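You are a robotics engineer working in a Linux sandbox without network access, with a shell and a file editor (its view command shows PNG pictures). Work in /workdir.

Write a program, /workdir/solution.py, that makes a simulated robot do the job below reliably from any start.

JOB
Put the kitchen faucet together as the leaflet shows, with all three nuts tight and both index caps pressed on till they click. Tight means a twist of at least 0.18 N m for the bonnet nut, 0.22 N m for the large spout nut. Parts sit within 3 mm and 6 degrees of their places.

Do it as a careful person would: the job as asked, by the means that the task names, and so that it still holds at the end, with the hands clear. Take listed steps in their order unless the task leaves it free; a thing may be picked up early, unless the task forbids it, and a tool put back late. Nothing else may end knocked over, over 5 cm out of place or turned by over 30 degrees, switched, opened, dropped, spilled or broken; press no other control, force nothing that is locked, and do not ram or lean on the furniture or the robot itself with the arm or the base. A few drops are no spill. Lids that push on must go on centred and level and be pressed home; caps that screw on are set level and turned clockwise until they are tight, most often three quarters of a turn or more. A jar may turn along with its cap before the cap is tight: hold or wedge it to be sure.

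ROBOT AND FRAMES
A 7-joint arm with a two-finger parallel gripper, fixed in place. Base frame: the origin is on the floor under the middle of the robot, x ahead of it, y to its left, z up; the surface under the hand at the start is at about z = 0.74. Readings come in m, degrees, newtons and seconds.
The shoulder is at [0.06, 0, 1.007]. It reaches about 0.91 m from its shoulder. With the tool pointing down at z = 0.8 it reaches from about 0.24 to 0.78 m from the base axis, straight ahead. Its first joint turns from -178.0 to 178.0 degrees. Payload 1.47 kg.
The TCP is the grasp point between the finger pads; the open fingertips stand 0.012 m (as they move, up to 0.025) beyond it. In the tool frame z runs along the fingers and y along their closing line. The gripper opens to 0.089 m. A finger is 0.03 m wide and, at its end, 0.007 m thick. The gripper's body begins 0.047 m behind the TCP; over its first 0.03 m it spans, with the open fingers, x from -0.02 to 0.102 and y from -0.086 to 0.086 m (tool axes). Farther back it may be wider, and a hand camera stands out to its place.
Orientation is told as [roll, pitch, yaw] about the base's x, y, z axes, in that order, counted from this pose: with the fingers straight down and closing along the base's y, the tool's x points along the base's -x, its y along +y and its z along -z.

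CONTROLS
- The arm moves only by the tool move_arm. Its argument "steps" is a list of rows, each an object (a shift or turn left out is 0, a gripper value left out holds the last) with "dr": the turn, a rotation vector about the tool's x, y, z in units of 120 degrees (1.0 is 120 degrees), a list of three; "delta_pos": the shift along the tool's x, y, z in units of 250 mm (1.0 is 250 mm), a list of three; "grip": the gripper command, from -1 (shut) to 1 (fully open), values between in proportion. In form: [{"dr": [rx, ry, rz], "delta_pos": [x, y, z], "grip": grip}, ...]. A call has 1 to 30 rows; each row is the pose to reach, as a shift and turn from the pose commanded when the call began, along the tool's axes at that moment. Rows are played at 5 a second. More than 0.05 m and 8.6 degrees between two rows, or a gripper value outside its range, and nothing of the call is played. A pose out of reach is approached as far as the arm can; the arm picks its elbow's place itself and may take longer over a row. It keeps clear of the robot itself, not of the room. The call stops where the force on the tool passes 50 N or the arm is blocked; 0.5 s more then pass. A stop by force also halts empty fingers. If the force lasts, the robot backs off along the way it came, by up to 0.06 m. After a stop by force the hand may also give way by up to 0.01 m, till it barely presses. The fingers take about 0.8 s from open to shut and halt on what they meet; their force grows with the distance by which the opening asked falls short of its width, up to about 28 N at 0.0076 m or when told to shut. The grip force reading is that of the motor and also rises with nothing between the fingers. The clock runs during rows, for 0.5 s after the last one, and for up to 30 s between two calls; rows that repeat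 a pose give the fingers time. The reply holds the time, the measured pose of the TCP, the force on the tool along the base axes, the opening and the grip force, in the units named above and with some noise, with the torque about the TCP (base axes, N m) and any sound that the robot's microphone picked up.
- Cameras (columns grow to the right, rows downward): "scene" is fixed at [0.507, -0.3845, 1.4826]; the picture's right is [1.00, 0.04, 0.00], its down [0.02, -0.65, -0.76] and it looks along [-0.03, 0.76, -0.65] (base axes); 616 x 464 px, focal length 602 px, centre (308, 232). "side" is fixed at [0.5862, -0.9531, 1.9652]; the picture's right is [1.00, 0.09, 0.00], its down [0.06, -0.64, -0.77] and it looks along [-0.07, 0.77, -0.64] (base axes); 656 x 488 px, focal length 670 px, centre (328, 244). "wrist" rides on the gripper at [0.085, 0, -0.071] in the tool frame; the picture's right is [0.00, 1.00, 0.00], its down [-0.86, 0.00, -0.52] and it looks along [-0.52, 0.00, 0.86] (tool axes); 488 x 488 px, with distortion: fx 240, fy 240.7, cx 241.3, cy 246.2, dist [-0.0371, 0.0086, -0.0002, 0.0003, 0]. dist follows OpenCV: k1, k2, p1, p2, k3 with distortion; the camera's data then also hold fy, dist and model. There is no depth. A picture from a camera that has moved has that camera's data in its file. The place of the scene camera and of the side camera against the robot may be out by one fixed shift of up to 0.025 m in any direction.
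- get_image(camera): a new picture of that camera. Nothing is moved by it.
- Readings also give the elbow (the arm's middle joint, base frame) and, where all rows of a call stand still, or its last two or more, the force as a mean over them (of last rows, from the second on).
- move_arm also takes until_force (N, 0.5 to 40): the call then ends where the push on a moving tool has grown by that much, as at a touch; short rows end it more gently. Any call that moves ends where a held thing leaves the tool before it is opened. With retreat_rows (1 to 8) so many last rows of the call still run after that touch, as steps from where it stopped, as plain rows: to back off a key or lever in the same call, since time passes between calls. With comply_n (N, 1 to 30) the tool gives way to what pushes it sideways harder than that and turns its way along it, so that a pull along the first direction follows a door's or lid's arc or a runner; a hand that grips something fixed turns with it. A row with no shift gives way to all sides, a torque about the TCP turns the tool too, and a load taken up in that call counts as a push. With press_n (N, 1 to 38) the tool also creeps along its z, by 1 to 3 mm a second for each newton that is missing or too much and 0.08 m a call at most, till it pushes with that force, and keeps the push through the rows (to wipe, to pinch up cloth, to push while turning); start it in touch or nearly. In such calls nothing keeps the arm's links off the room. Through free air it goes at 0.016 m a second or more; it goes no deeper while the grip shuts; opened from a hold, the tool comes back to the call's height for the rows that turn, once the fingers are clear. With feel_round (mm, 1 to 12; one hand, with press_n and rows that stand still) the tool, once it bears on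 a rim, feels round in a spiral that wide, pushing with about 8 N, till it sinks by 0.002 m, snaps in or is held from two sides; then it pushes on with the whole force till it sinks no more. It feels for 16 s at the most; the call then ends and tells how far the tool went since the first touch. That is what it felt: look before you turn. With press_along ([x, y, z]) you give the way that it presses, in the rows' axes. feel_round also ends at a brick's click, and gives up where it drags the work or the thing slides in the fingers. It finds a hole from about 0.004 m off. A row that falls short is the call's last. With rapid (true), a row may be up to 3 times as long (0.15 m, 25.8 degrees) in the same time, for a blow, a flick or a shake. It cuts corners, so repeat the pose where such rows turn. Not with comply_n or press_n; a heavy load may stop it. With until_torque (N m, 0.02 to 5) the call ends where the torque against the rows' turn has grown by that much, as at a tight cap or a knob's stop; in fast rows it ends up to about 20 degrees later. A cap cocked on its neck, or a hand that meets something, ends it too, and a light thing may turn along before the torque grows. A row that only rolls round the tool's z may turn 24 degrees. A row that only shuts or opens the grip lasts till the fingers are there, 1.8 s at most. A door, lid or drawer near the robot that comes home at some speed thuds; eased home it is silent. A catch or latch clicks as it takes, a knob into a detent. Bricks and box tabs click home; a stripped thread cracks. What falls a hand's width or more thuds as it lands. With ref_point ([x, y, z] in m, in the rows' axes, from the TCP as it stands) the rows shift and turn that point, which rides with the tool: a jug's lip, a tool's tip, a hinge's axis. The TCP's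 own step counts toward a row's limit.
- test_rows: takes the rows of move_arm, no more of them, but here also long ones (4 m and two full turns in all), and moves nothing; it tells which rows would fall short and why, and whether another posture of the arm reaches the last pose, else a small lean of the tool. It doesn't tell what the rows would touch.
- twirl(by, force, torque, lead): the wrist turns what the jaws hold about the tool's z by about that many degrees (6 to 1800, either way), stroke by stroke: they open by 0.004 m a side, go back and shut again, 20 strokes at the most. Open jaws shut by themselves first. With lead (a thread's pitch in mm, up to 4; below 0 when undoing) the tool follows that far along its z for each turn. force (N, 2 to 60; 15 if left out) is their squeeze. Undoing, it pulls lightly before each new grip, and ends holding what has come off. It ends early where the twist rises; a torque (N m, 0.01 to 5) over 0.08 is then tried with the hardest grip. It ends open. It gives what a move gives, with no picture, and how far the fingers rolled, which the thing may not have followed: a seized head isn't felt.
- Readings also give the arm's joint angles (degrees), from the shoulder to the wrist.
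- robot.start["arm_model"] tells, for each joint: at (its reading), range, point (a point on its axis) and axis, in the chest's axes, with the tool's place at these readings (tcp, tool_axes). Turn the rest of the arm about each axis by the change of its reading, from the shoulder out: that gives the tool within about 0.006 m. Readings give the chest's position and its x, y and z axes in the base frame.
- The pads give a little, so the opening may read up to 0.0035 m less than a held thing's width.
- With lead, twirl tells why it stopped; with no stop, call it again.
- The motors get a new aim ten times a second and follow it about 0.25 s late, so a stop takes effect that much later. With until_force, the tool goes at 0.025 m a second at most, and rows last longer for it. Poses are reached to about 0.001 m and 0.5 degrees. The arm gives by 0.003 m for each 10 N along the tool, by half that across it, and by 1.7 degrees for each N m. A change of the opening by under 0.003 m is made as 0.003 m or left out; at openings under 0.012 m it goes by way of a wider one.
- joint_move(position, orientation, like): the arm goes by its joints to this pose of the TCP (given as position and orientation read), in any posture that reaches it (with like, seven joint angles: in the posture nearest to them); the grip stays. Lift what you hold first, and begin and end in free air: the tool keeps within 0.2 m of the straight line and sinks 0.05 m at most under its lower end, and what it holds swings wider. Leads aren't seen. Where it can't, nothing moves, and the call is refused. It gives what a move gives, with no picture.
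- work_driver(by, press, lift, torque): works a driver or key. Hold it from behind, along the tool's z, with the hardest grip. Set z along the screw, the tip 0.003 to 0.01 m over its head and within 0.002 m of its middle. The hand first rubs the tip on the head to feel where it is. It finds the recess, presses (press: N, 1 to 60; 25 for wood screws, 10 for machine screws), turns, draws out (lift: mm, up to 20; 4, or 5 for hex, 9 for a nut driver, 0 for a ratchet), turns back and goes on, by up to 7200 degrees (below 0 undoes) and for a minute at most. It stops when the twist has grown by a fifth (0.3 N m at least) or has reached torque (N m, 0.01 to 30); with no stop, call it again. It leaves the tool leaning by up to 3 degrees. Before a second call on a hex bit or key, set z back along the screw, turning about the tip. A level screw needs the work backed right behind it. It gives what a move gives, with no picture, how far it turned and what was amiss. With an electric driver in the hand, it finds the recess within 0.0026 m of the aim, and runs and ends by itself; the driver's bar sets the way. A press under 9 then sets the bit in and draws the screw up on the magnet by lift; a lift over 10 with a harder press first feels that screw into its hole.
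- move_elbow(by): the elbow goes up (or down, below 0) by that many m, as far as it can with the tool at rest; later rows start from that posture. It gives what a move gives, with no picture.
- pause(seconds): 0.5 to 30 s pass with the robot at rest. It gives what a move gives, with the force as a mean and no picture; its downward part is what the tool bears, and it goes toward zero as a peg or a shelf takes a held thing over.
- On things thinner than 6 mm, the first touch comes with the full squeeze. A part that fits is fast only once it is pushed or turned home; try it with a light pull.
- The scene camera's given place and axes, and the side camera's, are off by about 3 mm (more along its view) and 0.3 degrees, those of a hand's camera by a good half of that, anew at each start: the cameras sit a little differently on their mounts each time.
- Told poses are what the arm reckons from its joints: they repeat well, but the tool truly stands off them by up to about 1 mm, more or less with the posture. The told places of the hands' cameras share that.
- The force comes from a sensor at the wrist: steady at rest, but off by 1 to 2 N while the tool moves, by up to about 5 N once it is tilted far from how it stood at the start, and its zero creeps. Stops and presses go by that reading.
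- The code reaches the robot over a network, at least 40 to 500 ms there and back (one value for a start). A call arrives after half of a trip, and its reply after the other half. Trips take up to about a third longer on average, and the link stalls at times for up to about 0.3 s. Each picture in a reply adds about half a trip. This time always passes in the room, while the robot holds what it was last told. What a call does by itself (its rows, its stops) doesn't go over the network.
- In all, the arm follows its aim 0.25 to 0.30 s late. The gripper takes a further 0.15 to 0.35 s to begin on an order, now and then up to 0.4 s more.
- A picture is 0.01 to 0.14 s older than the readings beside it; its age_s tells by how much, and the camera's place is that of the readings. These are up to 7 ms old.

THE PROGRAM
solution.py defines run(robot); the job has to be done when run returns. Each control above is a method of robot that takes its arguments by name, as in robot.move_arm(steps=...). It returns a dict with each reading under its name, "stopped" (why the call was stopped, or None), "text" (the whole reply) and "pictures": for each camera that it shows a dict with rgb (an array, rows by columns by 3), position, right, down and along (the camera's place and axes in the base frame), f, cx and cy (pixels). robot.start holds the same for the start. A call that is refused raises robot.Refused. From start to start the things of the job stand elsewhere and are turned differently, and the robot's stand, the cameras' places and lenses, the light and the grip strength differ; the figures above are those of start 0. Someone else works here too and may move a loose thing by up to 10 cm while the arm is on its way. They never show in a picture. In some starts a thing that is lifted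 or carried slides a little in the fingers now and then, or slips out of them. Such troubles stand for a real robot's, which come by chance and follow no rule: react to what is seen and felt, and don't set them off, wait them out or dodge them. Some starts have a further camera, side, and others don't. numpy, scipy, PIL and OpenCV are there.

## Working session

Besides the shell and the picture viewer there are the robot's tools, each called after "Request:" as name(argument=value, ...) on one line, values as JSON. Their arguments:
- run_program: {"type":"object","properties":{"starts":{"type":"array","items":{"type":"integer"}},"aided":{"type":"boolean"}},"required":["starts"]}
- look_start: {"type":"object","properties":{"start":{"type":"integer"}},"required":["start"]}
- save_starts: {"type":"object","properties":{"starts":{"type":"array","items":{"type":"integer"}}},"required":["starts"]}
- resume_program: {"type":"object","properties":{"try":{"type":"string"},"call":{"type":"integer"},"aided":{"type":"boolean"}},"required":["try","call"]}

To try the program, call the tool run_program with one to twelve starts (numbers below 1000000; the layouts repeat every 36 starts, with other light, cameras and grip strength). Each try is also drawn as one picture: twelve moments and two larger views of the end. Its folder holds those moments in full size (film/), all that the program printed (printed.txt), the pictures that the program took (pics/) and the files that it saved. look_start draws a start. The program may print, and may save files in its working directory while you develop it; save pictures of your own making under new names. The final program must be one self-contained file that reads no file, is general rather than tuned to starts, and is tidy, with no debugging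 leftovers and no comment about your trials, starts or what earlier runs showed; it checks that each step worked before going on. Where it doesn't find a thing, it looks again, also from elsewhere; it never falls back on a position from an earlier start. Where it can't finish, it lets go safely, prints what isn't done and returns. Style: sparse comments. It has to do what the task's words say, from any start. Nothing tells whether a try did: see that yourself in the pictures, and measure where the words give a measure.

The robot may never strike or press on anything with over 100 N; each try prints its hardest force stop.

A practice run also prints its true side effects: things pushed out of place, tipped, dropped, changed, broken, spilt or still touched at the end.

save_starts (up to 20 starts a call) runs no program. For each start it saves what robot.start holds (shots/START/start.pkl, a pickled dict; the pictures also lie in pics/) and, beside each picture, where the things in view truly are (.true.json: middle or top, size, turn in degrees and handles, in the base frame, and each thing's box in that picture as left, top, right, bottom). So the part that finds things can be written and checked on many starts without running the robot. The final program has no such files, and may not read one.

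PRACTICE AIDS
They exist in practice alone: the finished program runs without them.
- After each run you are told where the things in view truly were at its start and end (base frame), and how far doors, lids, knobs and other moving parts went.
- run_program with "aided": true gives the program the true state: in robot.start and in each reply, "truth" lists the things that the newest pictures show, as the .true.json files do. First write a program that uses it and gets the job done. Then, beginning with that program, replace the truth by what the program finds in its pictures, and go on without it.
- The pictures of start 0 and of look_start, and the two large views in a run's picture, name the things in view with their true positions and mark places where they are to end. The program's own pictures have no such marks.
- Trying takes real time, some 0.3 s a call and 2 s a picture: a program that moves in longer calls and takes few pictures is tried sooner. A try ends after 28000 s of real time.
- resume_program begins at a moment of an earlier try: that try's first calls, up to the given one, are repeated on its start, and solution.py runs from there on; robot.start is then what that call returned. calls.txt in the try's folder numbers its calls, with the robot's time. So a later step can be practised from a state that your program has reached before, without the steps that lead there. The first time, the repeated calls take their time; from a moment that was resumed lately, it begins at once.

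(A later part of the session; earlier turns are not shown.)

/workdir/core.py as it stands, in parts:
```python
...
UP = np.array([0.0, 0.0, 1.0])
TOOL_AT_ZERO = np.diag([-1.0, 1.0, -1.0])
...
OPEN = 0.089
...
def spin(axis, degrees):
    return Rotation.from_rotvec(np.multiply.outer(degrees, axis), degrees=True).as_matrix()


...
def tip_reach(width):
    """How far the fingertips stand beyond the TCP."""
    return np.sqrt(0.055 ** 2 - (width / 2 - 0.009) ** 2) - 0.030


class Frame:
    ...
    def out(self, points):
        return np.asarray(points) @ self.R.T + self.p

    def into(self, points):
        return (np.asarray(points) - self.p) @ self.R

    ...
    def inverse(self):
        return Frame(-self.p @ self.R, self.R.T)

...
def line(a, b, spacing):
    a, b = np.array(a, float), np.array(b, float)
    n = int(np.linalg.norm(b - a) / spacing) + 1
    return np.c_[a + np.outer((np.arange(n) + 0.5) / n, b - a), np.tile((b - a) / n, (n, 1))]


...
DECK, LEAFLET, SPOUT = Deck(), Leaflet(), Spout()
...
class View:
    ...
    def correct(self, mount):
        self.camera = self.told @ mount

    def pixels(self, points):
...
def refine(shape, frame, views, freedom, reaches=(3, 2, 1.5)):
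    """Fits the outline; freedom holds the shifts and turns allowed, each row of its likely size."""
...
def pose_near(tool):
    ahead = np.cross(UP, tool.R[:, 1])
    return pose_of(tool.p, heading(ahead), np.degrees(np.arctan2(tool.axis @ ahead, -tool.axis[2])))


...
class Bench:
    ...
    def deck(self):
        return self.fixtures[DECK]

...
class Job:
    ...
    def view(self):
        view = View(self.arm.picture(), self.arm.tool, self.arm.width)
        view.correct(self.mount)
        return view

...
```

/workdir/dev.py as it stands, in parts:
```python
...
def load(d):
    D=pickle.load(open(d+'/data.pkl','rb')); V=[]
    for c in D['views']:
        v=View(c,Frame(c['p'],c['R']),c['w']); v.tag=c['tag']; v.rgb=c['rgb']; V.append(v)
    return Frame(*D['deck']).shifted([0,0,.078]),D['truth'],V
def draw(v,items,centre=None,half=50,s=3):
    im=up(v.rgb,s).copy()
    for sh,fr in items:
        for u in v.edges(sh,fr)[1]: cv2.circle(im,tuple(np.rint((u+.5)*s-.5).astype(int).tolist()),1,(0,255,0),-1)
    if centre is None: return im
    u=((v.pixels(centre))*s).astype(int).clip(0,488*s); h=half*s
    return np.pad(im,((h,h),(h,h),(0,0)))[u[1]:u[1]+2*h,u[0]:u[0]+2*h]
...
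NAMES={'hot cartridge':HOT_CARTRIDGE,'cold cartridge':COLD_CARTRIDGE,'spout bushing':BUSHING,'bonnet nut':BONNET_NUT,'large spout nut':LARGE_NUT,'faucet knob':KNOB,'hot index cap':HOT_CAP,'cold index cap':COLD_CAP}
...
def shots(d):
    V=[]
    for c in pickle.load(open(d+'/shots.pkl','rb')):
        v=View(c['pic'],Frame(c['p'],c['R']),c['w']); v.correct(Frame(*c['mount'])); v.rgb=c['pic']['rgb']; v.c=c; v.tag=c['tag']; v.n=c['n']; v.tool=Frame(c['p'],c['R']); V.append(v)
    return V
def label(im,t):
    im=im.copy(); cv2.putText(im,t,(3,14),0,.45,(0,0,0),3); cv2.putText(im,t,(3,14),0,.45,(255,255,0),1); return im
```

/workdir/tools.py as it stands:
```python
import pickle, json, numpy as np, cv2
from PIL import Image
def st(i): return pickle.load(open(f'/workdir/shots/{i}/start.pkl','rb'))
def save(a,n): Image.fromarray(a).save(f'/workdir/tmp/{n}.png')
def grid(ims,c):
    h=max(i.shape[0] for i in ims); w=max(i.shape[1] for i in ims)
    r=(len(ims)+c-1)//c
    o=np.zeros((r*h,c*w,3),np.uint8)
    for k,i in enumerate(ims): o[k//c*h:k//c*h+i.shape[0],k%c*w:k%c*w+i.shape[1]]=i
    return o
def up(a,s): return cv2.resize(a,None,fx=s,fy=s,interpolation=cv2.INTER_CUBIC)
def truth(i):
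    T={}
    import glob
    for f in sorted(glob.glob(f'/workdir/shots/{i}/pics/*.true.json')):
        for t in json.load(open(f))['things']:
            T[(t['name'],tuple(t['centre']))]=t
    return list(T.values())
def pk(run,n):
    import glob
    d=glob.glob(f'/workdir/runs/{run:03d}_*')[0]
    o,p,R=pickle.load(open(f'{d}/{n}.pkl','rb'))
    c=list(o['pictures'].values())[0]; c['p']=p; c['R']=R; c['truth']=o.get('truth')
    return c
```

```bash
cd /workdir && cat > e2e.py <<'E'
# where the load really sat (from the tool's pose once sunk) against where it was thought to be
from dev import *
import re,collections
R=collections.defaultdict(list)
for d in sys.argv[1:]:
    rows=open(d+'/log.txt').read().splitlines(); S={c['n']:c for c in pickle.load(open(d+'/shots.pkl','rb'))}
    c=None; out=[]
    for r in rows:
        m=re.match(r'(\d+) get_image',r)
        if m: c=S.get(int(m[1])); c=c if c and 'look_at_load' in c['tag'] else None
        m=re.match(r'(\d+) (\w+) (\d+) (\{.*?\}) t\S+ \[(.*?)\] \[(.*?)\] F \[(.*?)\]',r)
        if m: last=m
        if '> release' in r and c:
            f=lambda k:np.array(last[k].split(),float)
            tool=Frame(f(5),Rotation.from_euler('xyz',f(6),degrees=True).as_matrix()@TOOL_AT_ZERO); deck=Frame(*c['deck'])
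            p=(tool@Frame(*c['in_hand'])); ports=deck.out([[x,0,0] for x in(-.1016,0,.1016)]); k=np.linalg.norm(ports-p.p,axis=1).argmin()
            az=pose_near(tool)[3]; e=(ports[k]-p.p)@spin(UP,az)*1e3
            if np.hypot(*f(7)[:2])<4 and abs(e[0])<6: R[c['held'].split()[-1] if 'nut' not in c['held'] else c['held']].append(e[:2]); out.append('%s %.1f,%.1f'%(c['held'].split()[-1][:3],e[0],e[1]))
            c=None
    print(d[-7:],' | '.join(out))
for k,v in R.items(): print(k,len(v),np.mean(v,0).round(2),np.std(v,0).round(2))
E
python e2e.py runs/019* runs/018*
```

```text
start39 car -0.8,0.5 | car -1.2,1.0 | bus -0.1,0.3 | nut 0.0,1.1 | nut -0.1,1.4 | nut -0.3,1.2 | kno -1.2,0.4 | kno -0.2,0.8 | cap 1.3,0.4 | cap 0.6,1.1 | spo -0.5,0.7
start41 car -1.3,-1.8 | car 0.0,-1.5 | bus -0.1,-2.1 | nut 0.0,-1.5 | nut -0.4,-1.7 | nut -1.8,-1.7 | kno -0.7,-2.2 | kno -0.7,-1.8 | cap -1.5,-1.7
start42 car -1.1,-1.1 | car -1.0,-1.0 | bus -0.7,-1.3 | nut -0.9,-1.0 | nut -0.0,0.1 | nut -0.3,-1.0 | kno 1.0,-1.1 | kno 0.0,-0.1 | cap -0.4,-0.3
start43 car -0.7,1.5 | car -1.0,0.8 | bus -1.2,1.5 | nut 0.8,1.2 | nut 0.8,1.1 | nut 0.9,1.1 | kno 1.1,1.3 | kno -0.3,1.2 | cap -0.6,1.1 | cap -0.1,0.9 | spo -0.5,-0.1
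start45 car -0.8,2.9 | car -0.4,1.2 | bus -0.1,2.3 | nut 1.2,1.6 | nut 0.1,1.6 | nut -0.6,1.8 | kno 1.5,1.6 | kno -0.1,0.9 | cap 1.5,2.2 | cap 0.2,0.9 | spo -0.7,0.4
start46 car -0.4,2.0 | car -1.4,1.2 | bus -1.3,1.2 | nut 1.0,1.6 | nut 0.2,1.5 | nut 0.4,1.6 | kno 1.7,2.1 | kno 0.0,1.1 | cap -0.2,1.6 | cap 0.1,0.7 | spo -0.2,-0.2
start48 car -0.5,0.7 | car -1.1,0.7 | bus 0.3,0.3 | nut 0.4,1.2
start49 car -1.7,-0.7 | car -0.9,-1.4 | bus -0.7,-0.4 | nut 0.2,-0.8 | nut 0.2,-1.0 | nut -0.8,-1.0 | kno -0.4,-0.2 | kno 1.3,-1.4 | cap 0.7,-0.3 | cap -0.7,-0.5 | spo -0.7,-0.3
start50 car -0.4,-0.6 | car -2.0,0.5 | bus -0.3,0.7 | nut 0.6,-0.1 | nut -0.2,0.6 | nut -0.1,-0.0 | kno -0.2,0.3 | kno 2.5,0.7 | cap 0.7,0.0 | cap 0.0,0.0 | spo -1.9,1.7
start51 car -1.4,-1.9 | car 0.1,-1.3 | bus 0.8,-1.1 | nut -0.9,-1.4 | nut 0.9,-1.5 | nut 0.3,-1.4 | kno 1.8,-1.7 | kno 0.4,-1.7 | cap 0.9,-1.6 | cap 0.8,-1.1 | spo 0.3,-0.7
start52 car -0.6,-0.0 | car -1.1,0.5 | bus 1.1,0.5 | nut -0.0,-0.2 | nut 2.2,0.6 | nut 0.0,0.2 | kno 0.5,0.3 | kno 1.6,0.3 | cap 0.9,-0.1 | cap -0.0,0.3
start70 car -0.8,-1.5 | car -0.3,-1.1
start37 car -0.1,-0.1 | car -0.8,-0.9 | bus 0.7,-0.6 | nut -0.7,-0.6 | nut -0.3,0.1 | nut -0.1,-0.3 | kno 0.2,-0.6
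start40 car -0.4,-0.0 | car -0.1,0.1 | bus 0.2,-0.7 | nut -0.8,-0.7 | nut -0.4,-0.6 | nut -0.0,-0.5
start41 car 0.1,-1.0 | car -0.8,-1.1 | bus -0.8,-2.4 | nut 0.5,-1.5 | nut -0.1,-1.5 | nut -2.1,-1.4 | kno -1.1,-1.1
start44 car -1.4,-1.0 | bus -0.3,-1.9 | nut -0.2,-1.4 | nut -0.1,-1.3 | kno 0.7,-1.0 | kno 0.3,-1.4 | cap -0.5,-0.4 | cap -0.2,-1.1 | spo -0.1,-0.6
start47 car -0.4,0.8 | car -0.3,0.7 | bus 0.0,0.3 | nut 0.3,1.4 | nut -0.3,1.1 | cap 0.5,0.6 | cap 0.4,0.8 | spo -0.4,-0.0
start54 car -0.6,0.6 | car -0.5,0.5 | bus -0.2,0.5 | nut -0.1,0.3 | nut -0.6,0.5 | nut -0.1,0.5 | kno 1.5,0.1
start70 car -0.7,-0.9 | car -0.4,-1.0 | bus 1.3,-1.4 | nut -0.7,-1.5 | nut 1.2,-1.5 | nut 0.3,-1.4
start71 car -0.8,0.1 | car -0.7,-1.1 | bus 2.6,0.1 | nut 0.6,0.1 | nut 0.1,0.1 | nut 0.3,-0.1
cartridge 39 [-0.74 -0.13] [0.48 1.11]
bushing 19 [ 0.07 -0.21] [0.92 1.23]
bonnet nut 36 [ 0.13 -0.04] [0.66 1.12]
large nut 17 [-0.24 -0.22] [0.74 1.1 ]
knob 25 [ 0.45 -0.13] [0.97 1.17]
cap 22 [0.2  0.16] [0.71 0.98]
spout 9 [-0.49  0.09] [0.57 0.72]
```

```bash
cd /workdir && cat > t16.py <<'E'
from dev import *
SH={s.name:s for s in list(NAMES.values())+[SPOUT]}
for d in sys.argv[1:]:
    out=[]
    for v in shots(d):
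        if 'look_at_load' not in v.tag: continue
        sh=SH[v.c['held']]; ih=Frame(*v.c['in_hand']); fr=v.tool@ih
        fd=np.c_[np.array([[0.002,0,0],[0,.002,0]])@v.tool.R.T,np.zeros((2,3))]
        ft=refine(sh,fr,[v],fd,(4,3,2,1.5)); e=(ft.p-fr.p)@spin(UP,pose_near(v.tool)[3])*1e3
        out.append('%s %.1f,%.1f'%(sh.name.split()[-1][:3],e[0],e[1]))
    print(d[-7:],' | '.join(out),'  mount',(v.c['mount'][0]*1e3).round(1),Rotation.from_matrix(v.c['mount'][1]).as_rotvec(degrees=True).round(2))
E
python t16.py runs/019*
```

```text
start39 car -1.8,0.7 | car -0.4,1.2 | bus 0.2,1.7 | nut 0.4,1.0 | nut 0.6,1.5 | nut 0.1,1.2 | kno -2.3,0.6 | kno -1.6,0.2 | cap 1.7,0.4 | cap 1.8,0.2 | spo -0.3,0.6   mount [ 0.2 -0.2 -1.1] [-0.18  0.05 -0.03]
start41 car 0.9,-1.3 | car 1.1,-1.4 | bus -0.3,-2.1 | nut 0.3,-1.6 | nut 0.5,-0.9 | nut -1.1,-1.3 | kno -0.8,-2.0 | kno -1.4,-1.4 | cap -1.0,-0.3   mount [ 2.1 -0.5  3.3] [-0.04 -0.06  0.19]
start42 car -0.4,-1.6 | car 0.1,-0.4 | bus 0.1,-1.9 | nut -0.5,-1.1 | nut -0.4,-0.2 | nut 0.0,-1.3 | kno 1.1,-0.5 | kno 0.4,0.2 | cap -0.2,-2.1   mount [-1.1  0.3  2.3] [-0.14  0.08  0.09]
start43 car 0.0,1.2 | car 0.0,1.3 | bus -0.1,1.1 | nut -0.1,0.7 | nut 1.6,1.8 | nut 0.9,1.2 | kno 1.0,1.0 | kno -1.1,0.5 | cap -0.2,1.0 | cap 0.3,1.4 | spo 0.2,1.2   mount [ 1.5  0.3 -2.7] [-0.26  0.13 -0.02]
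start45 car -0.4,2.0 | car -1.9,2.0 | bus -0.3,1.5 | bus 0.0,1.9 | nut 0.2,2.1 | nut -0.3,1.5 | nut 0.4,1.4 | kno 0.6,1.4 | kno 0.2,0.2 | cap 1.2,1.9 | cap 0.2,2.0 | spo 0.3,0.5   mount [ 1.8  0.4 -3.7] [-0.04 -0.13  0.02]
start46 car -0.1,0.6 | car -1.3,1.4 | bus 0.9,1.5 | nut 0.7,1.0 | nut 0.6,1.6 | nut 1.2,1.9 | kno 0.1,1.6 | kno -2.5,1.5 | cap 0.1,1.4 | cap 0.9,1.5 | spo 0.0,0.8   mount [-0.4  1.2  0.1] [-0.18  0.06  0.1 ]
start48 car -2.1,0.9 | car -0.5,-1.0 | bus 0.0,-0.5 | nut 0.3,-0.1   mount [ 2.1 -1.2 -2.8] [-0.12 -0.03 -0.33]
start49 car -1.0,-0.1 | car 0.3,-1.0 | bus 0.1,-0.3 | nut 0.4,-0.5 | nut 0.8,-0.3 | nut -0.7,-1.0 | kno -0.2,-0.8 | kno 1.2,-1.5 | cap 0.6,-0.7 | cap -0.2,-1.0 | spo 0.0,0.4   mount [1.8 0.1 2.7] [-0.01  0.04 -0.04]
start50 car -1.6,-0.3 | car 0.0,0.5 | bus -0.0,0.8 | nut 0.1,-0.3 | nut -0.7,0.2 | nut -0.2,0.1 | kno -0.4,-0.7 | kno 0.7,-0.1 | cap 0.1,-0.6 | cap -0.1,0.0 | spo 0.4,0.5   mount [ 1.1  0.4 -3.9] [-0.21  0.09 -0.03]
start51 car -0.6,-1.8 | car -0.2,-1.6 | bus 0.7,-1.6 | nut -1.9,-0.9 | nut 0.2,-0.3 | nut 0.3,-1.3 | kno 1.5,-1.2 | kno -0.3,-1.3 | cap 0.7,-2.1 | cap 1.3,-0.5 | spo 0.3,-0.0   mount [-1.  -0.3 -1.8] [-0.09  0.13 -0.08]
start52 car -0.9,-1.1 | car -0.4,-1.1 | bus 0.2,-0.2 | nut -0.4,-0.9 | nut 2.4,1.7 | nut 0.4,0.6 | kno -1.4,-0.3 | kno 1.2,0.6 | cap -0.1,0.2 | cap -0.6,-0.1 | spo 0.3,1.3   mount [-1.3  1.1  2.8] [-0.21  0.1   0.01]
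start70 car -0.3,-1.1 | car 1.1,-1.0 | bus 0.3,-1.6   mount [ 1.9 -1.4  1.2] [-0.14 -0.24  0.22]
```

```bash
cd /workdir && cat > t17.py <<'E'
from dev import *
ims=[]
for d in ('019_start45','019_start41','019_start50'):
    V=shots('runs/'+d)
    for v in (V[0],[v for v in V if abs(v.c['w']-.032)<.002 and 'spot' in v.tag][0],[v for v in V if v.c['held']=='bushing'][0]):
        ims.append(label(up(v.rgb[180:420,100:390],2),'%s %d w%.4f'%(d[-2:],v.n,v.c['w'])))
save(tile(ims,3),'a')
E
python t17.py
```

```text
Traceback (most recent call last):
  File "/workdir/t17.py", line 5, in <module>
    for v in (V[0],[v for v in V if abs(v.c['w']-.032)<.002 and 'spot' in v.tag][0],[v for v in V if v.c['held']=='bushing'][0]):
                   ~~~~~~~~~~~~~~~~~~~~~~~~~~~~~~~~~~~~~~~~~~~~~~~~~~~~~~~~~~~~~^^^
IndexError: list index out of range
```

View /workdir/tmp/a.png

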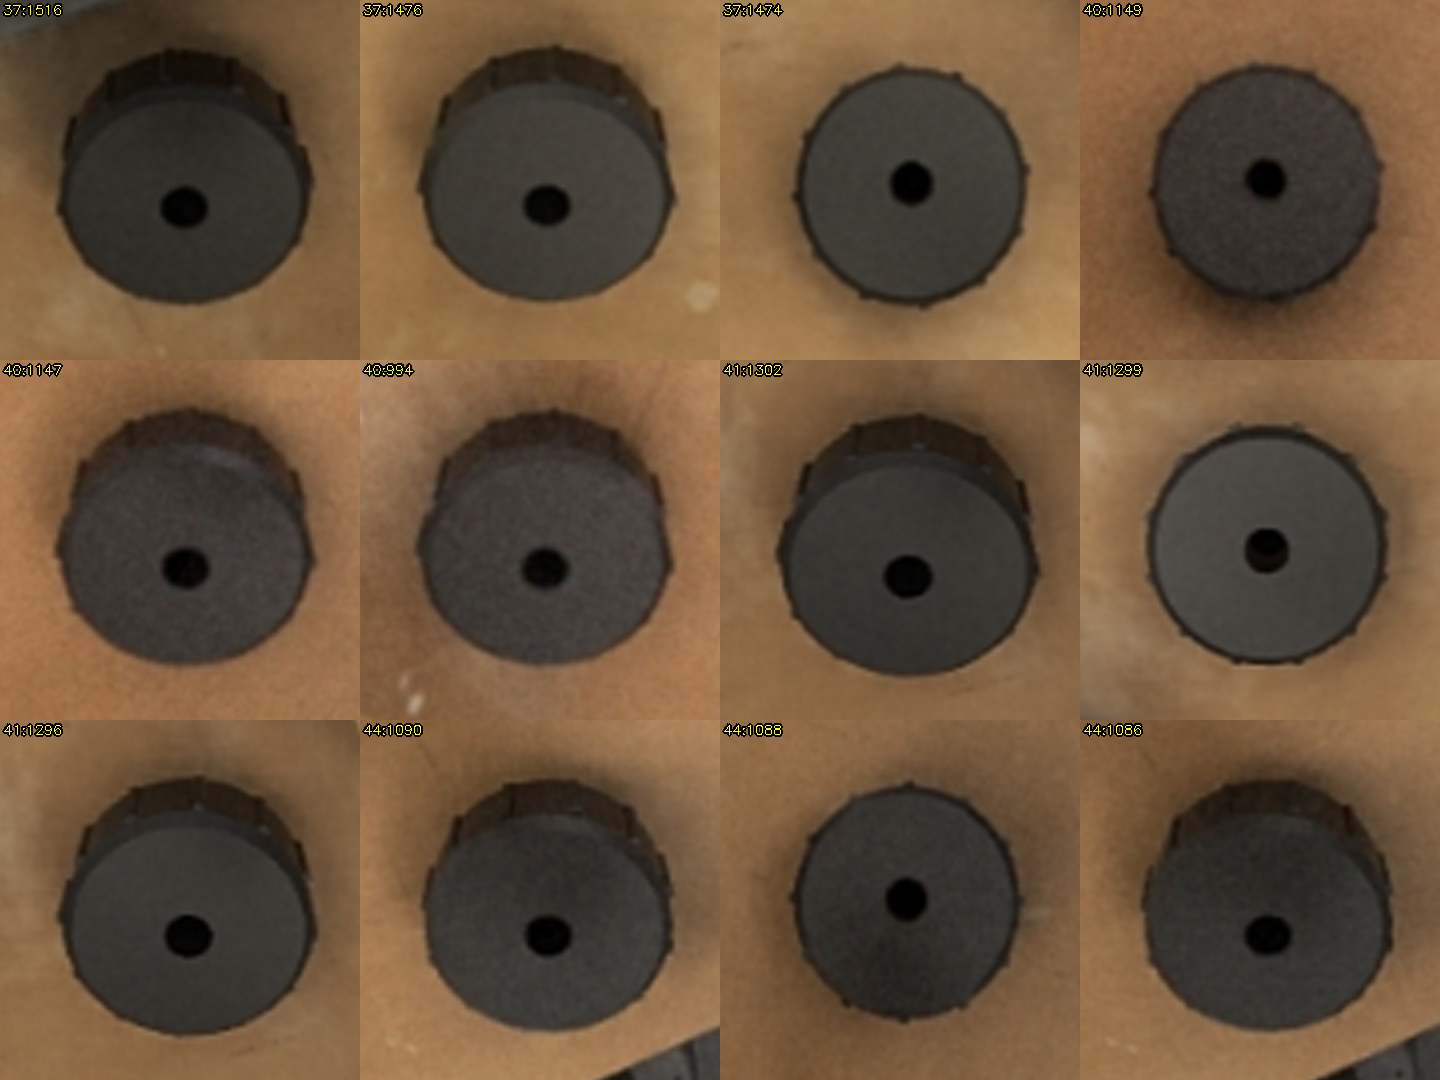

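```bash
cd /workdir && sed -i "s/abs(v.c\['w'\]-.032)<.002 and 'spot' in v.tag/v.c['w']<.05 and 'spot' in v.tag/" t17.py && python t17.py
```

```text
Traceback (most recent call last):
  File "/workdir/t17.py", line 5, in <module>
    for v in (V[0],[v for v in V if v.c['w']<.05 and 'spot' in v.tag][0],[v for v in V if v.c['held']=='bushing'][0]):
                   ~~~~~~~~~~~~~~~~~~~~~~~~~~~~~~~~~~~~~~~~~~~~~~~~~~^^^
IndexError: list index out of range
```

View /workdir/tmp/a.png

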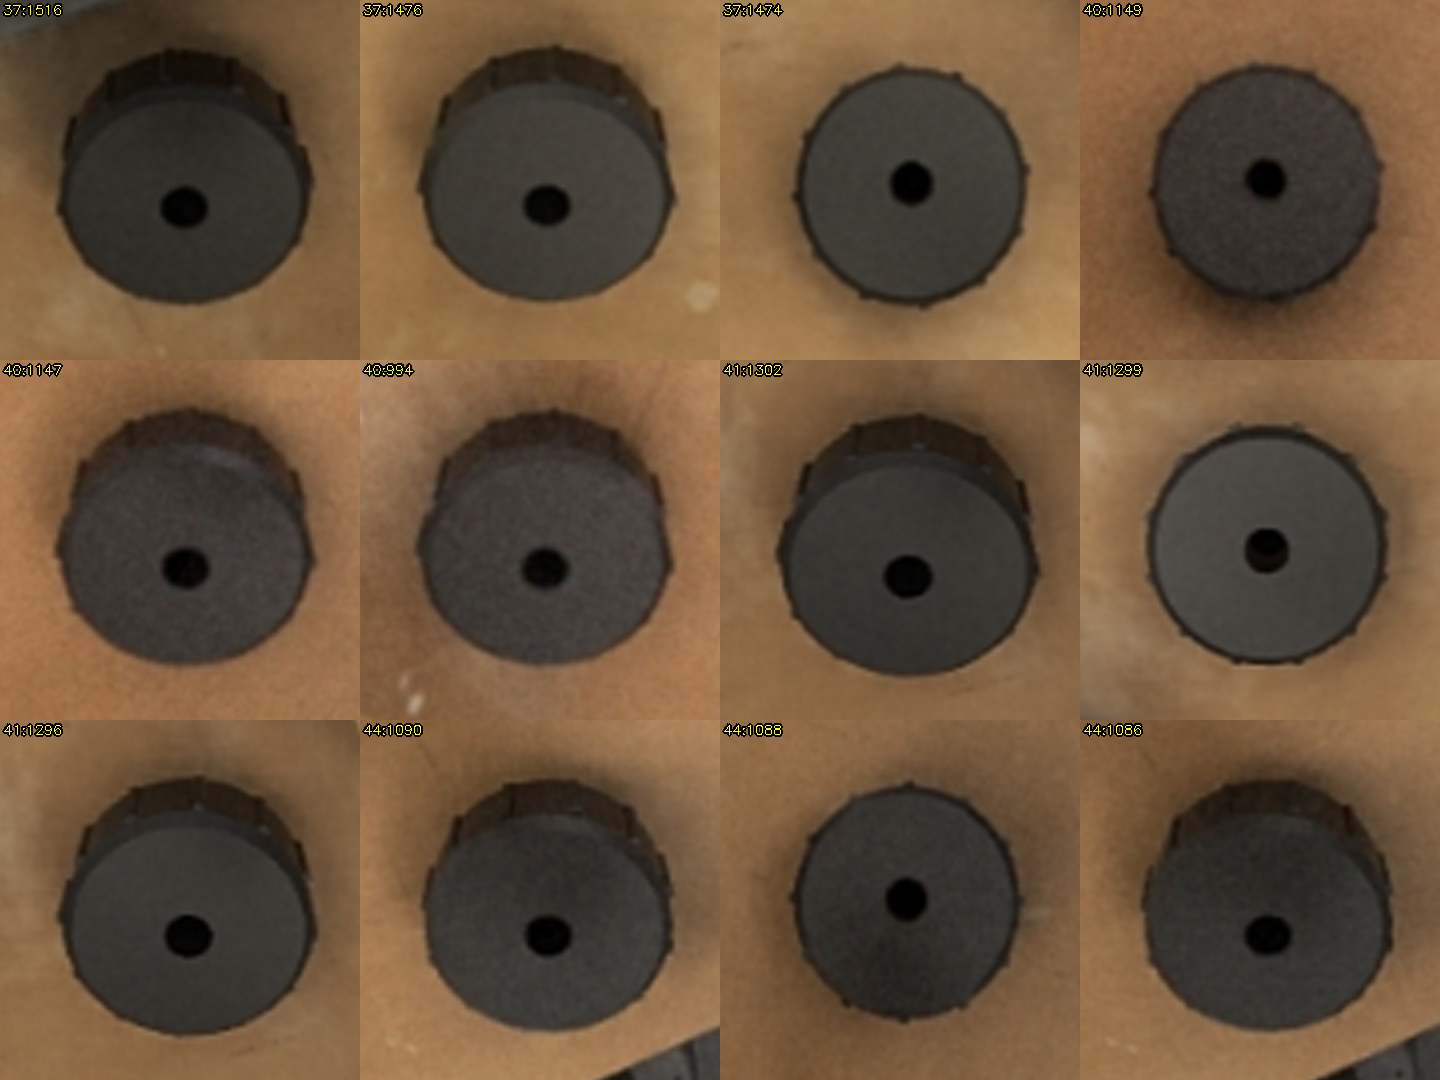

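```bash
cd /workdir && sed -i "s/'spot' in v.tag/v.tag.endswith('pick')/" t17.py && python t17.py && echo ok
```

```text
ok
```

View /workdir/tmp/a.png

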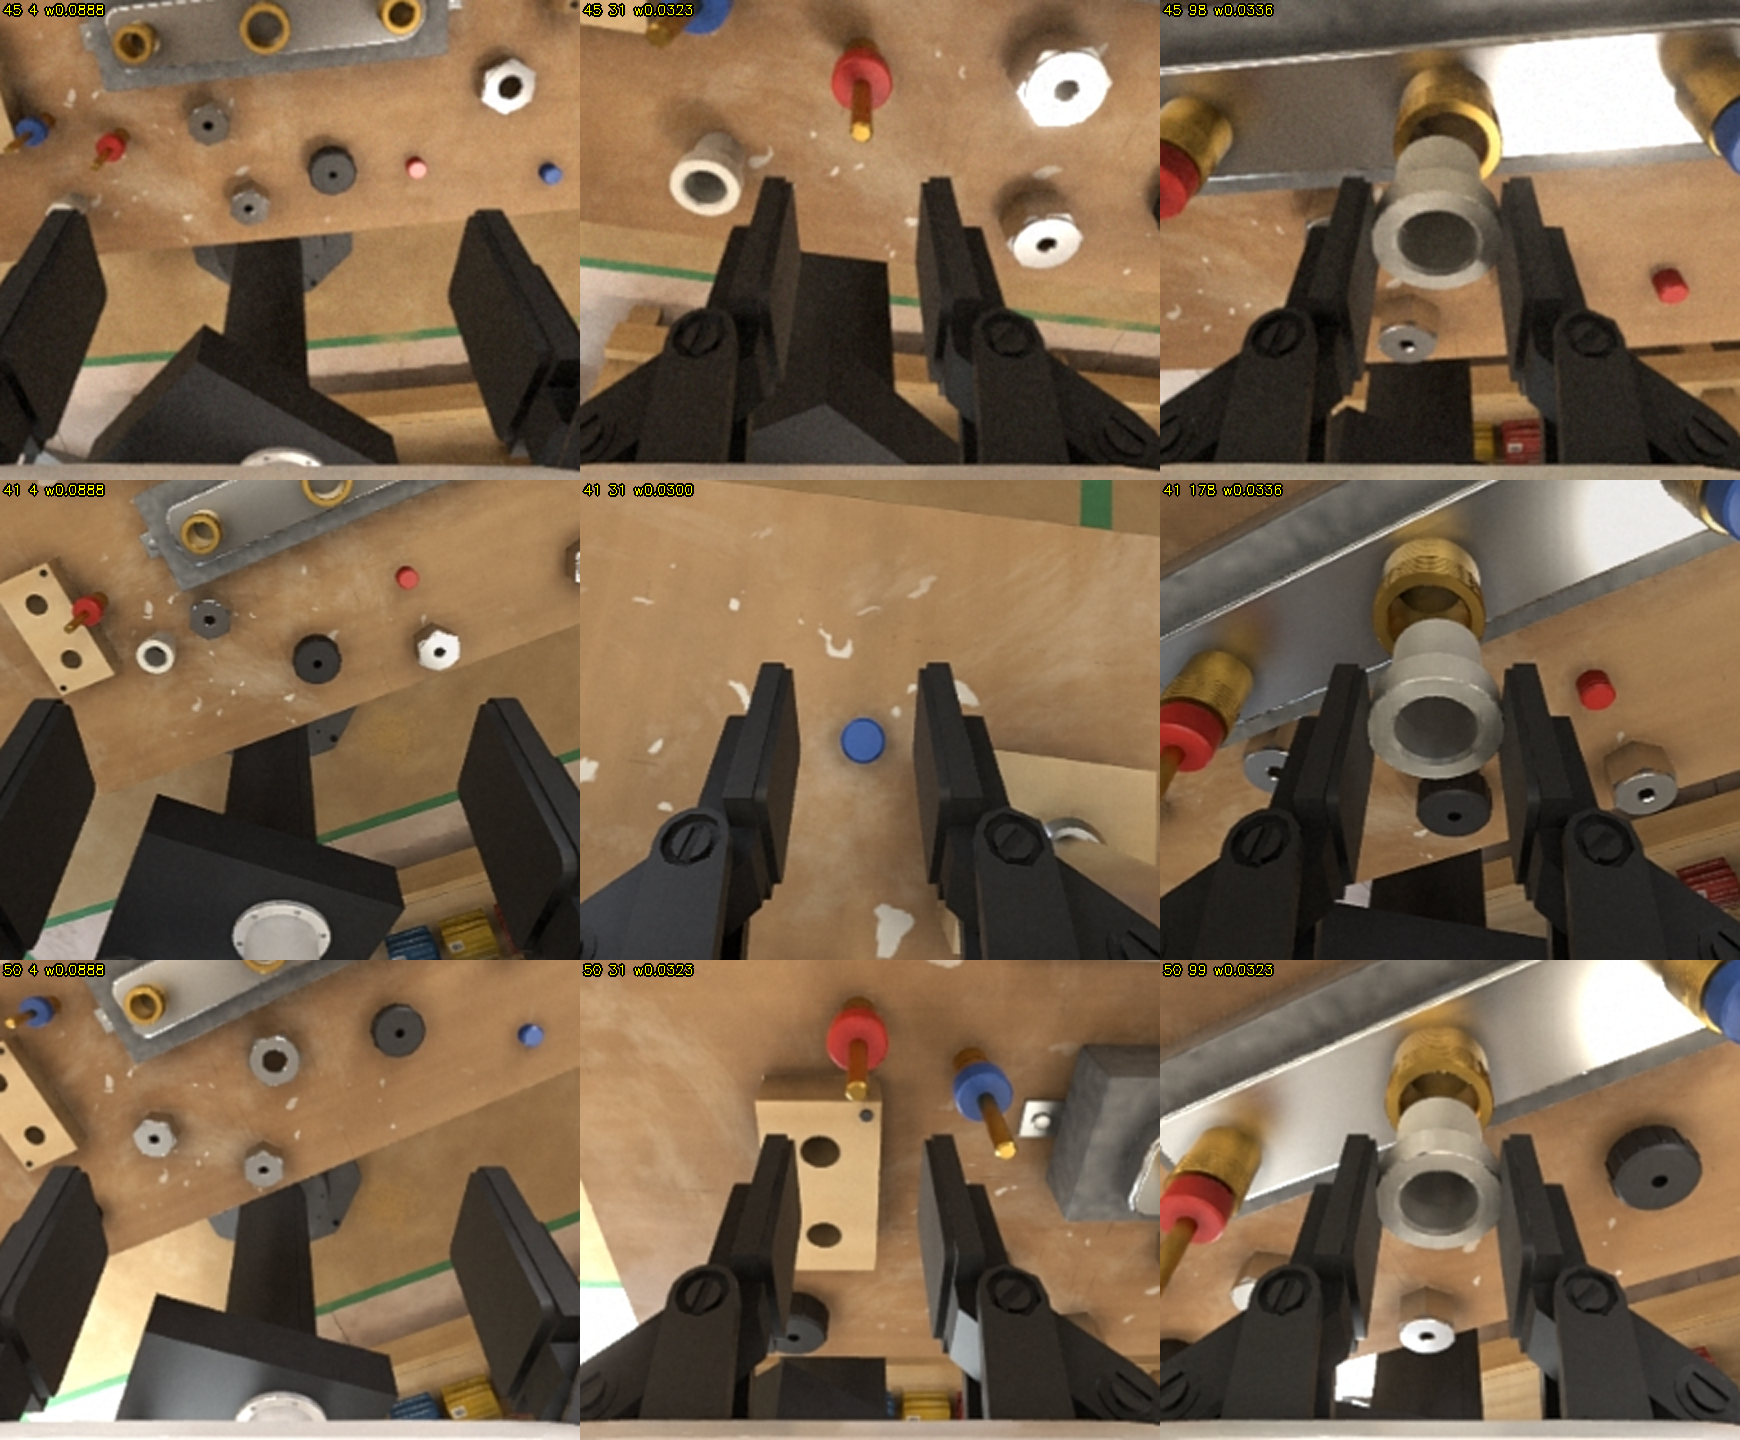

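```bash
cd /workdir && cat > t17.py <<'E'
from dev import *
class Fingers:
    def __init__(s,width): s.width=width
    def outline(s,eye):
        tip,half=tip_reach(s.width),s.width/2
        c=[[-0.015,half,tip-0.03],[-0.015,half,tip],[0.015,half,tip],[0.015,half+0.007,tip],[0.015,half+0.007,tip-0.015]]
        e=np.concatenate([line(a,b,0.002) for a,b in zip(c,c[1:])])
        return np.r_[e,e*[1,-1,1,1,-1,1]]
E2E={39:.85,41:-1.8,42:-.8,43:1.2,45:1.75,46:1.45,48:.7,49:-.8,50:.25,51:-1.5,52:.3,70:-1.3}
ims=[]
for k,y in E2E.items():
    V=shots('runs/019_start%d'%k); out=[]
    for v in V[:13]:
        u=View(v.c['pic']); u.correct(Frame(*V[14].c['mount']))
        F=Fingers(v.c['w']); fd=np.c_[v.tool.R.T*.002,np.zeros((3,3))]
        f=refine(F,v.tool,[u],fd,(6,4,2.5,1.5)); out.append(v.tool.into(f.p)*1e3)
    u.rgb=v.rgb; ims.append(draw(u,[(F,f)])[800:1200,250:1200])
    print(k,'e2e',-y,'fingers',np.median(out,0).round(2),np.std(out,0).round(2))
save(tile(ims[:4],2),'a')
E
python t17.py
```

```text
39 e2e -0.85 fingers [ 1.77 -0.44 -2.22] [0.97 0.76 0.44]
41 e2e 1.8 fingers [ 0.89  1.25 -2.47] [1.02 0.52 0.74]
42 e2e 0.8 fingers [ 1.83  0.7  -3.12] [0.71 0.73 0.35]
43 e2e -1.2 fingers [ 1.2  -0.6  -1.87] [0.78 0.58 0.46]
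45 e2e -1.75 fingers [ 0.36 -1.33 -2.16] [1.08 0.6  0.37]
46 e2e -1.45 fingers [ 0.67 -1.18 -2.17] [0.88 0.63 0.34]
48 e2e -0.7 fingers [ 0.27  0.44 -2.35] [0.54 1.08 0.35]
49 e2e 0.8 fingers [ 0.21  1.14 -2.53] [0.69 0.77 0.35]
50 e2e -0.25 fingers [ 2.49  0.04 -1.66] [0.55 1.02 0.38]
51 e2e 1.5 fingers [ 0.58  0.97 -1.95] [0.83 0.66 0.56]
52 e2e -0.3 fingers [ 2.24 -0.18 -1.69] [0.66 0.91 0.29]
70 e2e 1.3 fingers [ 0.44  1.31 -1.81] [0.84 0.67 0.42]
```

```bash
cd /workdir && cat > t18.py <<'E'
from dev import *
E2E={39:.85,41:-1.8,42:-.8,43:1.2,45:1.75,46:1.45,48:.7,49:-.8,50:.25,51:-1.5,52:.3,70:-1.3}
ims=[]
def finger_offset(views,tool):
    image=np.percentile([view.image.mean(2) for view in views],75,axis=0)
    y,z=np.meshgrid(OPEN/2+np.arange(-0.008,0.016,0.0003),tip_reach(OPEN)+np.arange(-0.012,0.004,0.0005))
    def side(y):
        px=views[-1].pixels(tool.out(np.stack([0*y+0.015,y,z],-1)))
        return map_coordinates(image,[px[...,1],px[...,0]],order=1)
    offs=np.arange(-0.004,0.004,0.0001)
    ims.append(up(np.repeat(np.c_[side(y),side(-y)][...,None],3,2).astype('u1'),4))
    return max(offs,key=lambda e:np.corrcoef(side(e+y).ravel(),side(e-y).ravel())[0,1])
for k,y in E2E.items():
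    V=shots('runs/019_start%d'%k)
    for v in V[:13]: v.correct(Frame(*V[14].c['mount']))
    print(k,'e2e',-y,'fingers',[round(finger_offset(V[a:b],V[b-1].tool)*1e3,1) for a,b in((0,13),(0,6),(6,13))])
save(tile(ims[::3],2),'a')
E
python t18.py
```

```text
39 e2e -0.85 fingers [np.float64(-0.3), np.float64(-0.2), np.float64(-0.4)]
41 e2e 1.8 fingers [np.float64(0.8), np.float64(1.5), np.float64(0.9)]
42 e2e 0.8 fingers [np.float64(-0.6), np.float64(0.6), np.float64(-0.7)]
43 e2e -1.2 fingers [np.float64(-0.6), np.float64(0.1), np.float64(-0.7)]
45 e2e -1.75 fingers [np.float64(-0.4), np.float64(-1.1), np.float64(-0.4)]
46 e2e -1.45 fingers [np.float64(-0.5), np.float64(-1.4), np.float64(-0.5)]
48 e2e -0.7 fingers [np.float64(1.8), np.float64(1.9), np.float64(1.9)]
49 e2e 0.8 fingers [np.float64(1.6), np.float64(1.5), np.float64(1.6)]
50 e2e -0.25 fingers [np.float64(-1.2), np.float64(-0.3), np.float64(-1.2)]
51 e2e 1.5 fingers [np.float64(1.2), np.float64(1.6), np.float64(1.2)]
52 e2e -0.3 fingers [np.float64(-1.2), np.float64(-0.3), np.float64(-1.3)]
70 e2e 1.3 fingers [np.float64(1.8), np.float64(1.8), np.float64(1.7)]
```

```bash
cd /workdir && python - <<'E'
import re
s=open('t18.py').read()
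s=s.replace("    for v in V[:13]: v.correct(Frame(*V[14].c['mount']))","""    L=[v.tool.inverse()@v.told for v in V if 'still' in v.tag]; cam=Frame(np.median([f.p for f in L],0),Rotation.from_matrix([f.R for f in L]).mean().as_matrix())
    print((cam.p*1e3).round(1),np.std([f.p for f in L],0).round(4),np.std([(v.tool.inverse()@v.told).p for v in V[:13]],0).round(4),end=' ')
    for v in V[:13]: v.correct(Frame(*V[14].c['mount'])); v.tool=v.told@cam.inverse()""").replace("round(finger_offset(V[a:b],V[b-1].tool)*1e3,1)","float(round(finger_offset(V[a:b],V[b-1].tool)*1e3,1))")
open('t18.py','w').write(s)
E
python t18.py
```

```text
[ 85.7  -1.3 -71.2] [0.0005 0.0002 0.0002] [0.001  0.0007 0.0005] 39 e2e -0.85 fingers [-0.7, -0.7, -0.7]
[ 85.3   1.5 -71.4] [0.0009 0.0003 0.0004] [0.0011 0.0006 0.0008] 41 e2e 1.8 fingers [1.6, 1.5, 1.6]
[ 86.2   0.8 -71.2] [0.0005 0.0006 0.0003] [0.0007 0.0008 0.0004] 42 e2e 0.8 fingers [1.0, 1.0, 0.9]
[ 85.5  -0.9 -71.2] [0.0006 0.0002 0.0002] [0.0007 0.0006 0.0005] 43 e2e -1.2 fingers [-0.7, -0.7, -0.8]
[ 85.   -1.5 -71.4] [0.0005 0.0005 0.0001] [0.0011 0.0006 0.0004] 45 e2e -1.75 fingers [-1.5, -1.5, -1.5]
[ 84.7  -1.2 -71.3] [0.0005 0.0002 0.0002] [0.0008 0.0006 0.0004] 46 e2e -1.45 fingers [-1.3, -1.3, -1.3]
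[ 83.8  -0.6 -71.3] [0.0002 0.0006 0.0001] [0.0005 0.0011 0.0004] 48 e2e -0.7 fingers [0.1, 0.2, 0.1]
[ 83.8   0.9 -71.4] [0.0006 0.0005 0.0001] [0.0007 0.0007 0.0004] 49 e2e 0.8 fingers [0.9, 0.9, 0.9]
[ 86.4   0.1 -71.3] [0.0002 0.0005 0.0001] [0.0005 0.001  0.0004] 50 e2e -0.25 fingers [0.5, 0.5, 0.5]
[ 84.2   1.2 -71.4] [0.0005 0.0003 0.0002] [0.0008 0.0006 0.0006] 51 e2e 1.5 fingers [1.1, 1.2, 1.1]
[ 86.4   0.4 -71.3] [0.0006 0.0008 0.0002] [0.0006 0.001  0.0003] 52 e2e -0.3 fingers [0.5, 0.5, 0.4]
[ 84.    0.7 -71.5] [0.0002 0.0003 0.0005] [0.0008 0.0007 0.0004] 70 e2e 1.3 fingers [1.0, 1.1, 1.0]
```

```bash
cd /workdir && cat > t19.py <<'E'
from dev import *
for k in (39,41,45,48,50,52):
    V=shots('runs/019_start%d'%k)
    D=np.array([v.told.p-v.tool.out([.085,0,-.0713]) for v in V])*1e3
    A=np.array([Rotation.from_matrix(v.tool.R.T@v.told.R).as_rotvec(degrees=True) for v in V])
    print(k,D.mean(0).round(2),D.std(0).round(2),'rot',A.mean(0).round(2),A.std(0).round(2))
    if k==45:
        for v,d in list(zip(V,D))[:20]: print('   ',v.n,pose_near(v.tool).round(2),d.round(1))
S=pickle.load(open('shots/9/start.pkl','rb')); print(S['position'],S['orientation'],S['pictures']['wrist']['position'],S['arm_model'].keys(),S['arm_model']['tcp'],S['chest position'])
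E
python t19.py
```

```text
39 [-0.05  1.48  0.02] [0.29 0.3  0.44] rot [-24.39 -24.38  87.5 ] [0.05 0.06 0.05]
41 [ 0.64 -1.55  0.08] [0.36 0.33 0.45] rot [-24.33 -24.42  87.54] [0.07 0.07 0.08]
45 [-1.    1.24  0.11] [0.28 0.27 0.26] rot [-24.46 -24.43  87.53] [0.05 0.06 0.05]
    4 [ 0.54  0.38  1.09 38.62  9.8 ] [-1.1  1.1 -0. ]
    6 [ 0.25  0.5   1.05 69.05 10.2 ] [-1.3  1.3  0.2]
    8 [ 0.34  0.59  1.04 64.93 20.  ] [-1.   1.3 -0.2]
    10 [  0.37   0.55   1.04 -20.73  19.9 ] [-0.3  0.9  0.9]
    12 [ 0.43  0.3   1.05 38.46 10.1 ] [-1.2  1.5 -0. ]
    14 [ 0.63  0.12  1.05 11.7  10.  ] [-1.1  1.1  0.1]
    16 [ 0.73  0.22  1.04 17.73 19.7 ] [-1.   1.1  0.7]
    18 [  0.68   0.23   1.04 101.5   20.  ] [-1.3  1.3  0.2]
    20 [  0.59   0.34   0.93 125.4   -0.2 ] [-1.7  2.3  0.4]
    22 [ 0.55  0.35  0.93 35.2  -0.1 ] [-1.1  1.   0.1]
    24 [ 0.49  0.42  0.93 44.3   0.1 ] [-0.8  1.2  0.2]
    26 [  0.48   0.46   0.93 -45.5    0.2 ] [-1.1  1.1  0.3]
    28 [  0.45   0.43   0.89 -20.24  39.7 ] [-0.7  0.9  0. ]
    31 [ 0.36  0.44  0.88 54.9   0.1 ] [-0.6  1.5  0.2]
    34 [ 0.36  0.44  0.85 54.5  -0.  ] [-1.2  1.3  0.1]
    37 [ 0.36  0.44  0.8  55.   -0.  ] [-0.8  1.   0.1]
    42 [ 0.47  0.47  0.9  49.4   0.2 ] [-0.9  1.2 -0.1]
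    60 [ 0.33  0.51  0.88 64.9   0.  ] [-1.   1.1  0.1]
    63 [ 0.33  0.51  0.85 64.9   0.1 ] [-1.1  1.3  0.1]
    66 [ 0.33  0.51  0.8  64.9  -0.1 ] [-1.1  1.2  0.2]
48 [-1.24 -0.51 -0.05] [0.31 0.32 0.37] rot [-24.44 -24.43  87.7 ] [0.05 0.05 0.05]
50 [1.32 0.56 0.01] [0.32 0.44 0.31] rot [-24.39 -24.31  87.54] [0.07 0.05 0.07]
52 [ 1.32  0.72 -0.04] [0.27 0.36 0.3 ] rot [-24.41 -24.44  87.58] [0.05 0.06 0.07]
[0.1013, 0.3533, 1.1046] [0.0, 0.0, 0.0] [0.0151 0.3534 1.1759] dict_keys(['at', 'range', 'point', 'axis', 'slides', 'tcp', 'tool_axes']) [0.1012, 0.3533, 0.0977] [0.0, 0.0, 1.007]
```

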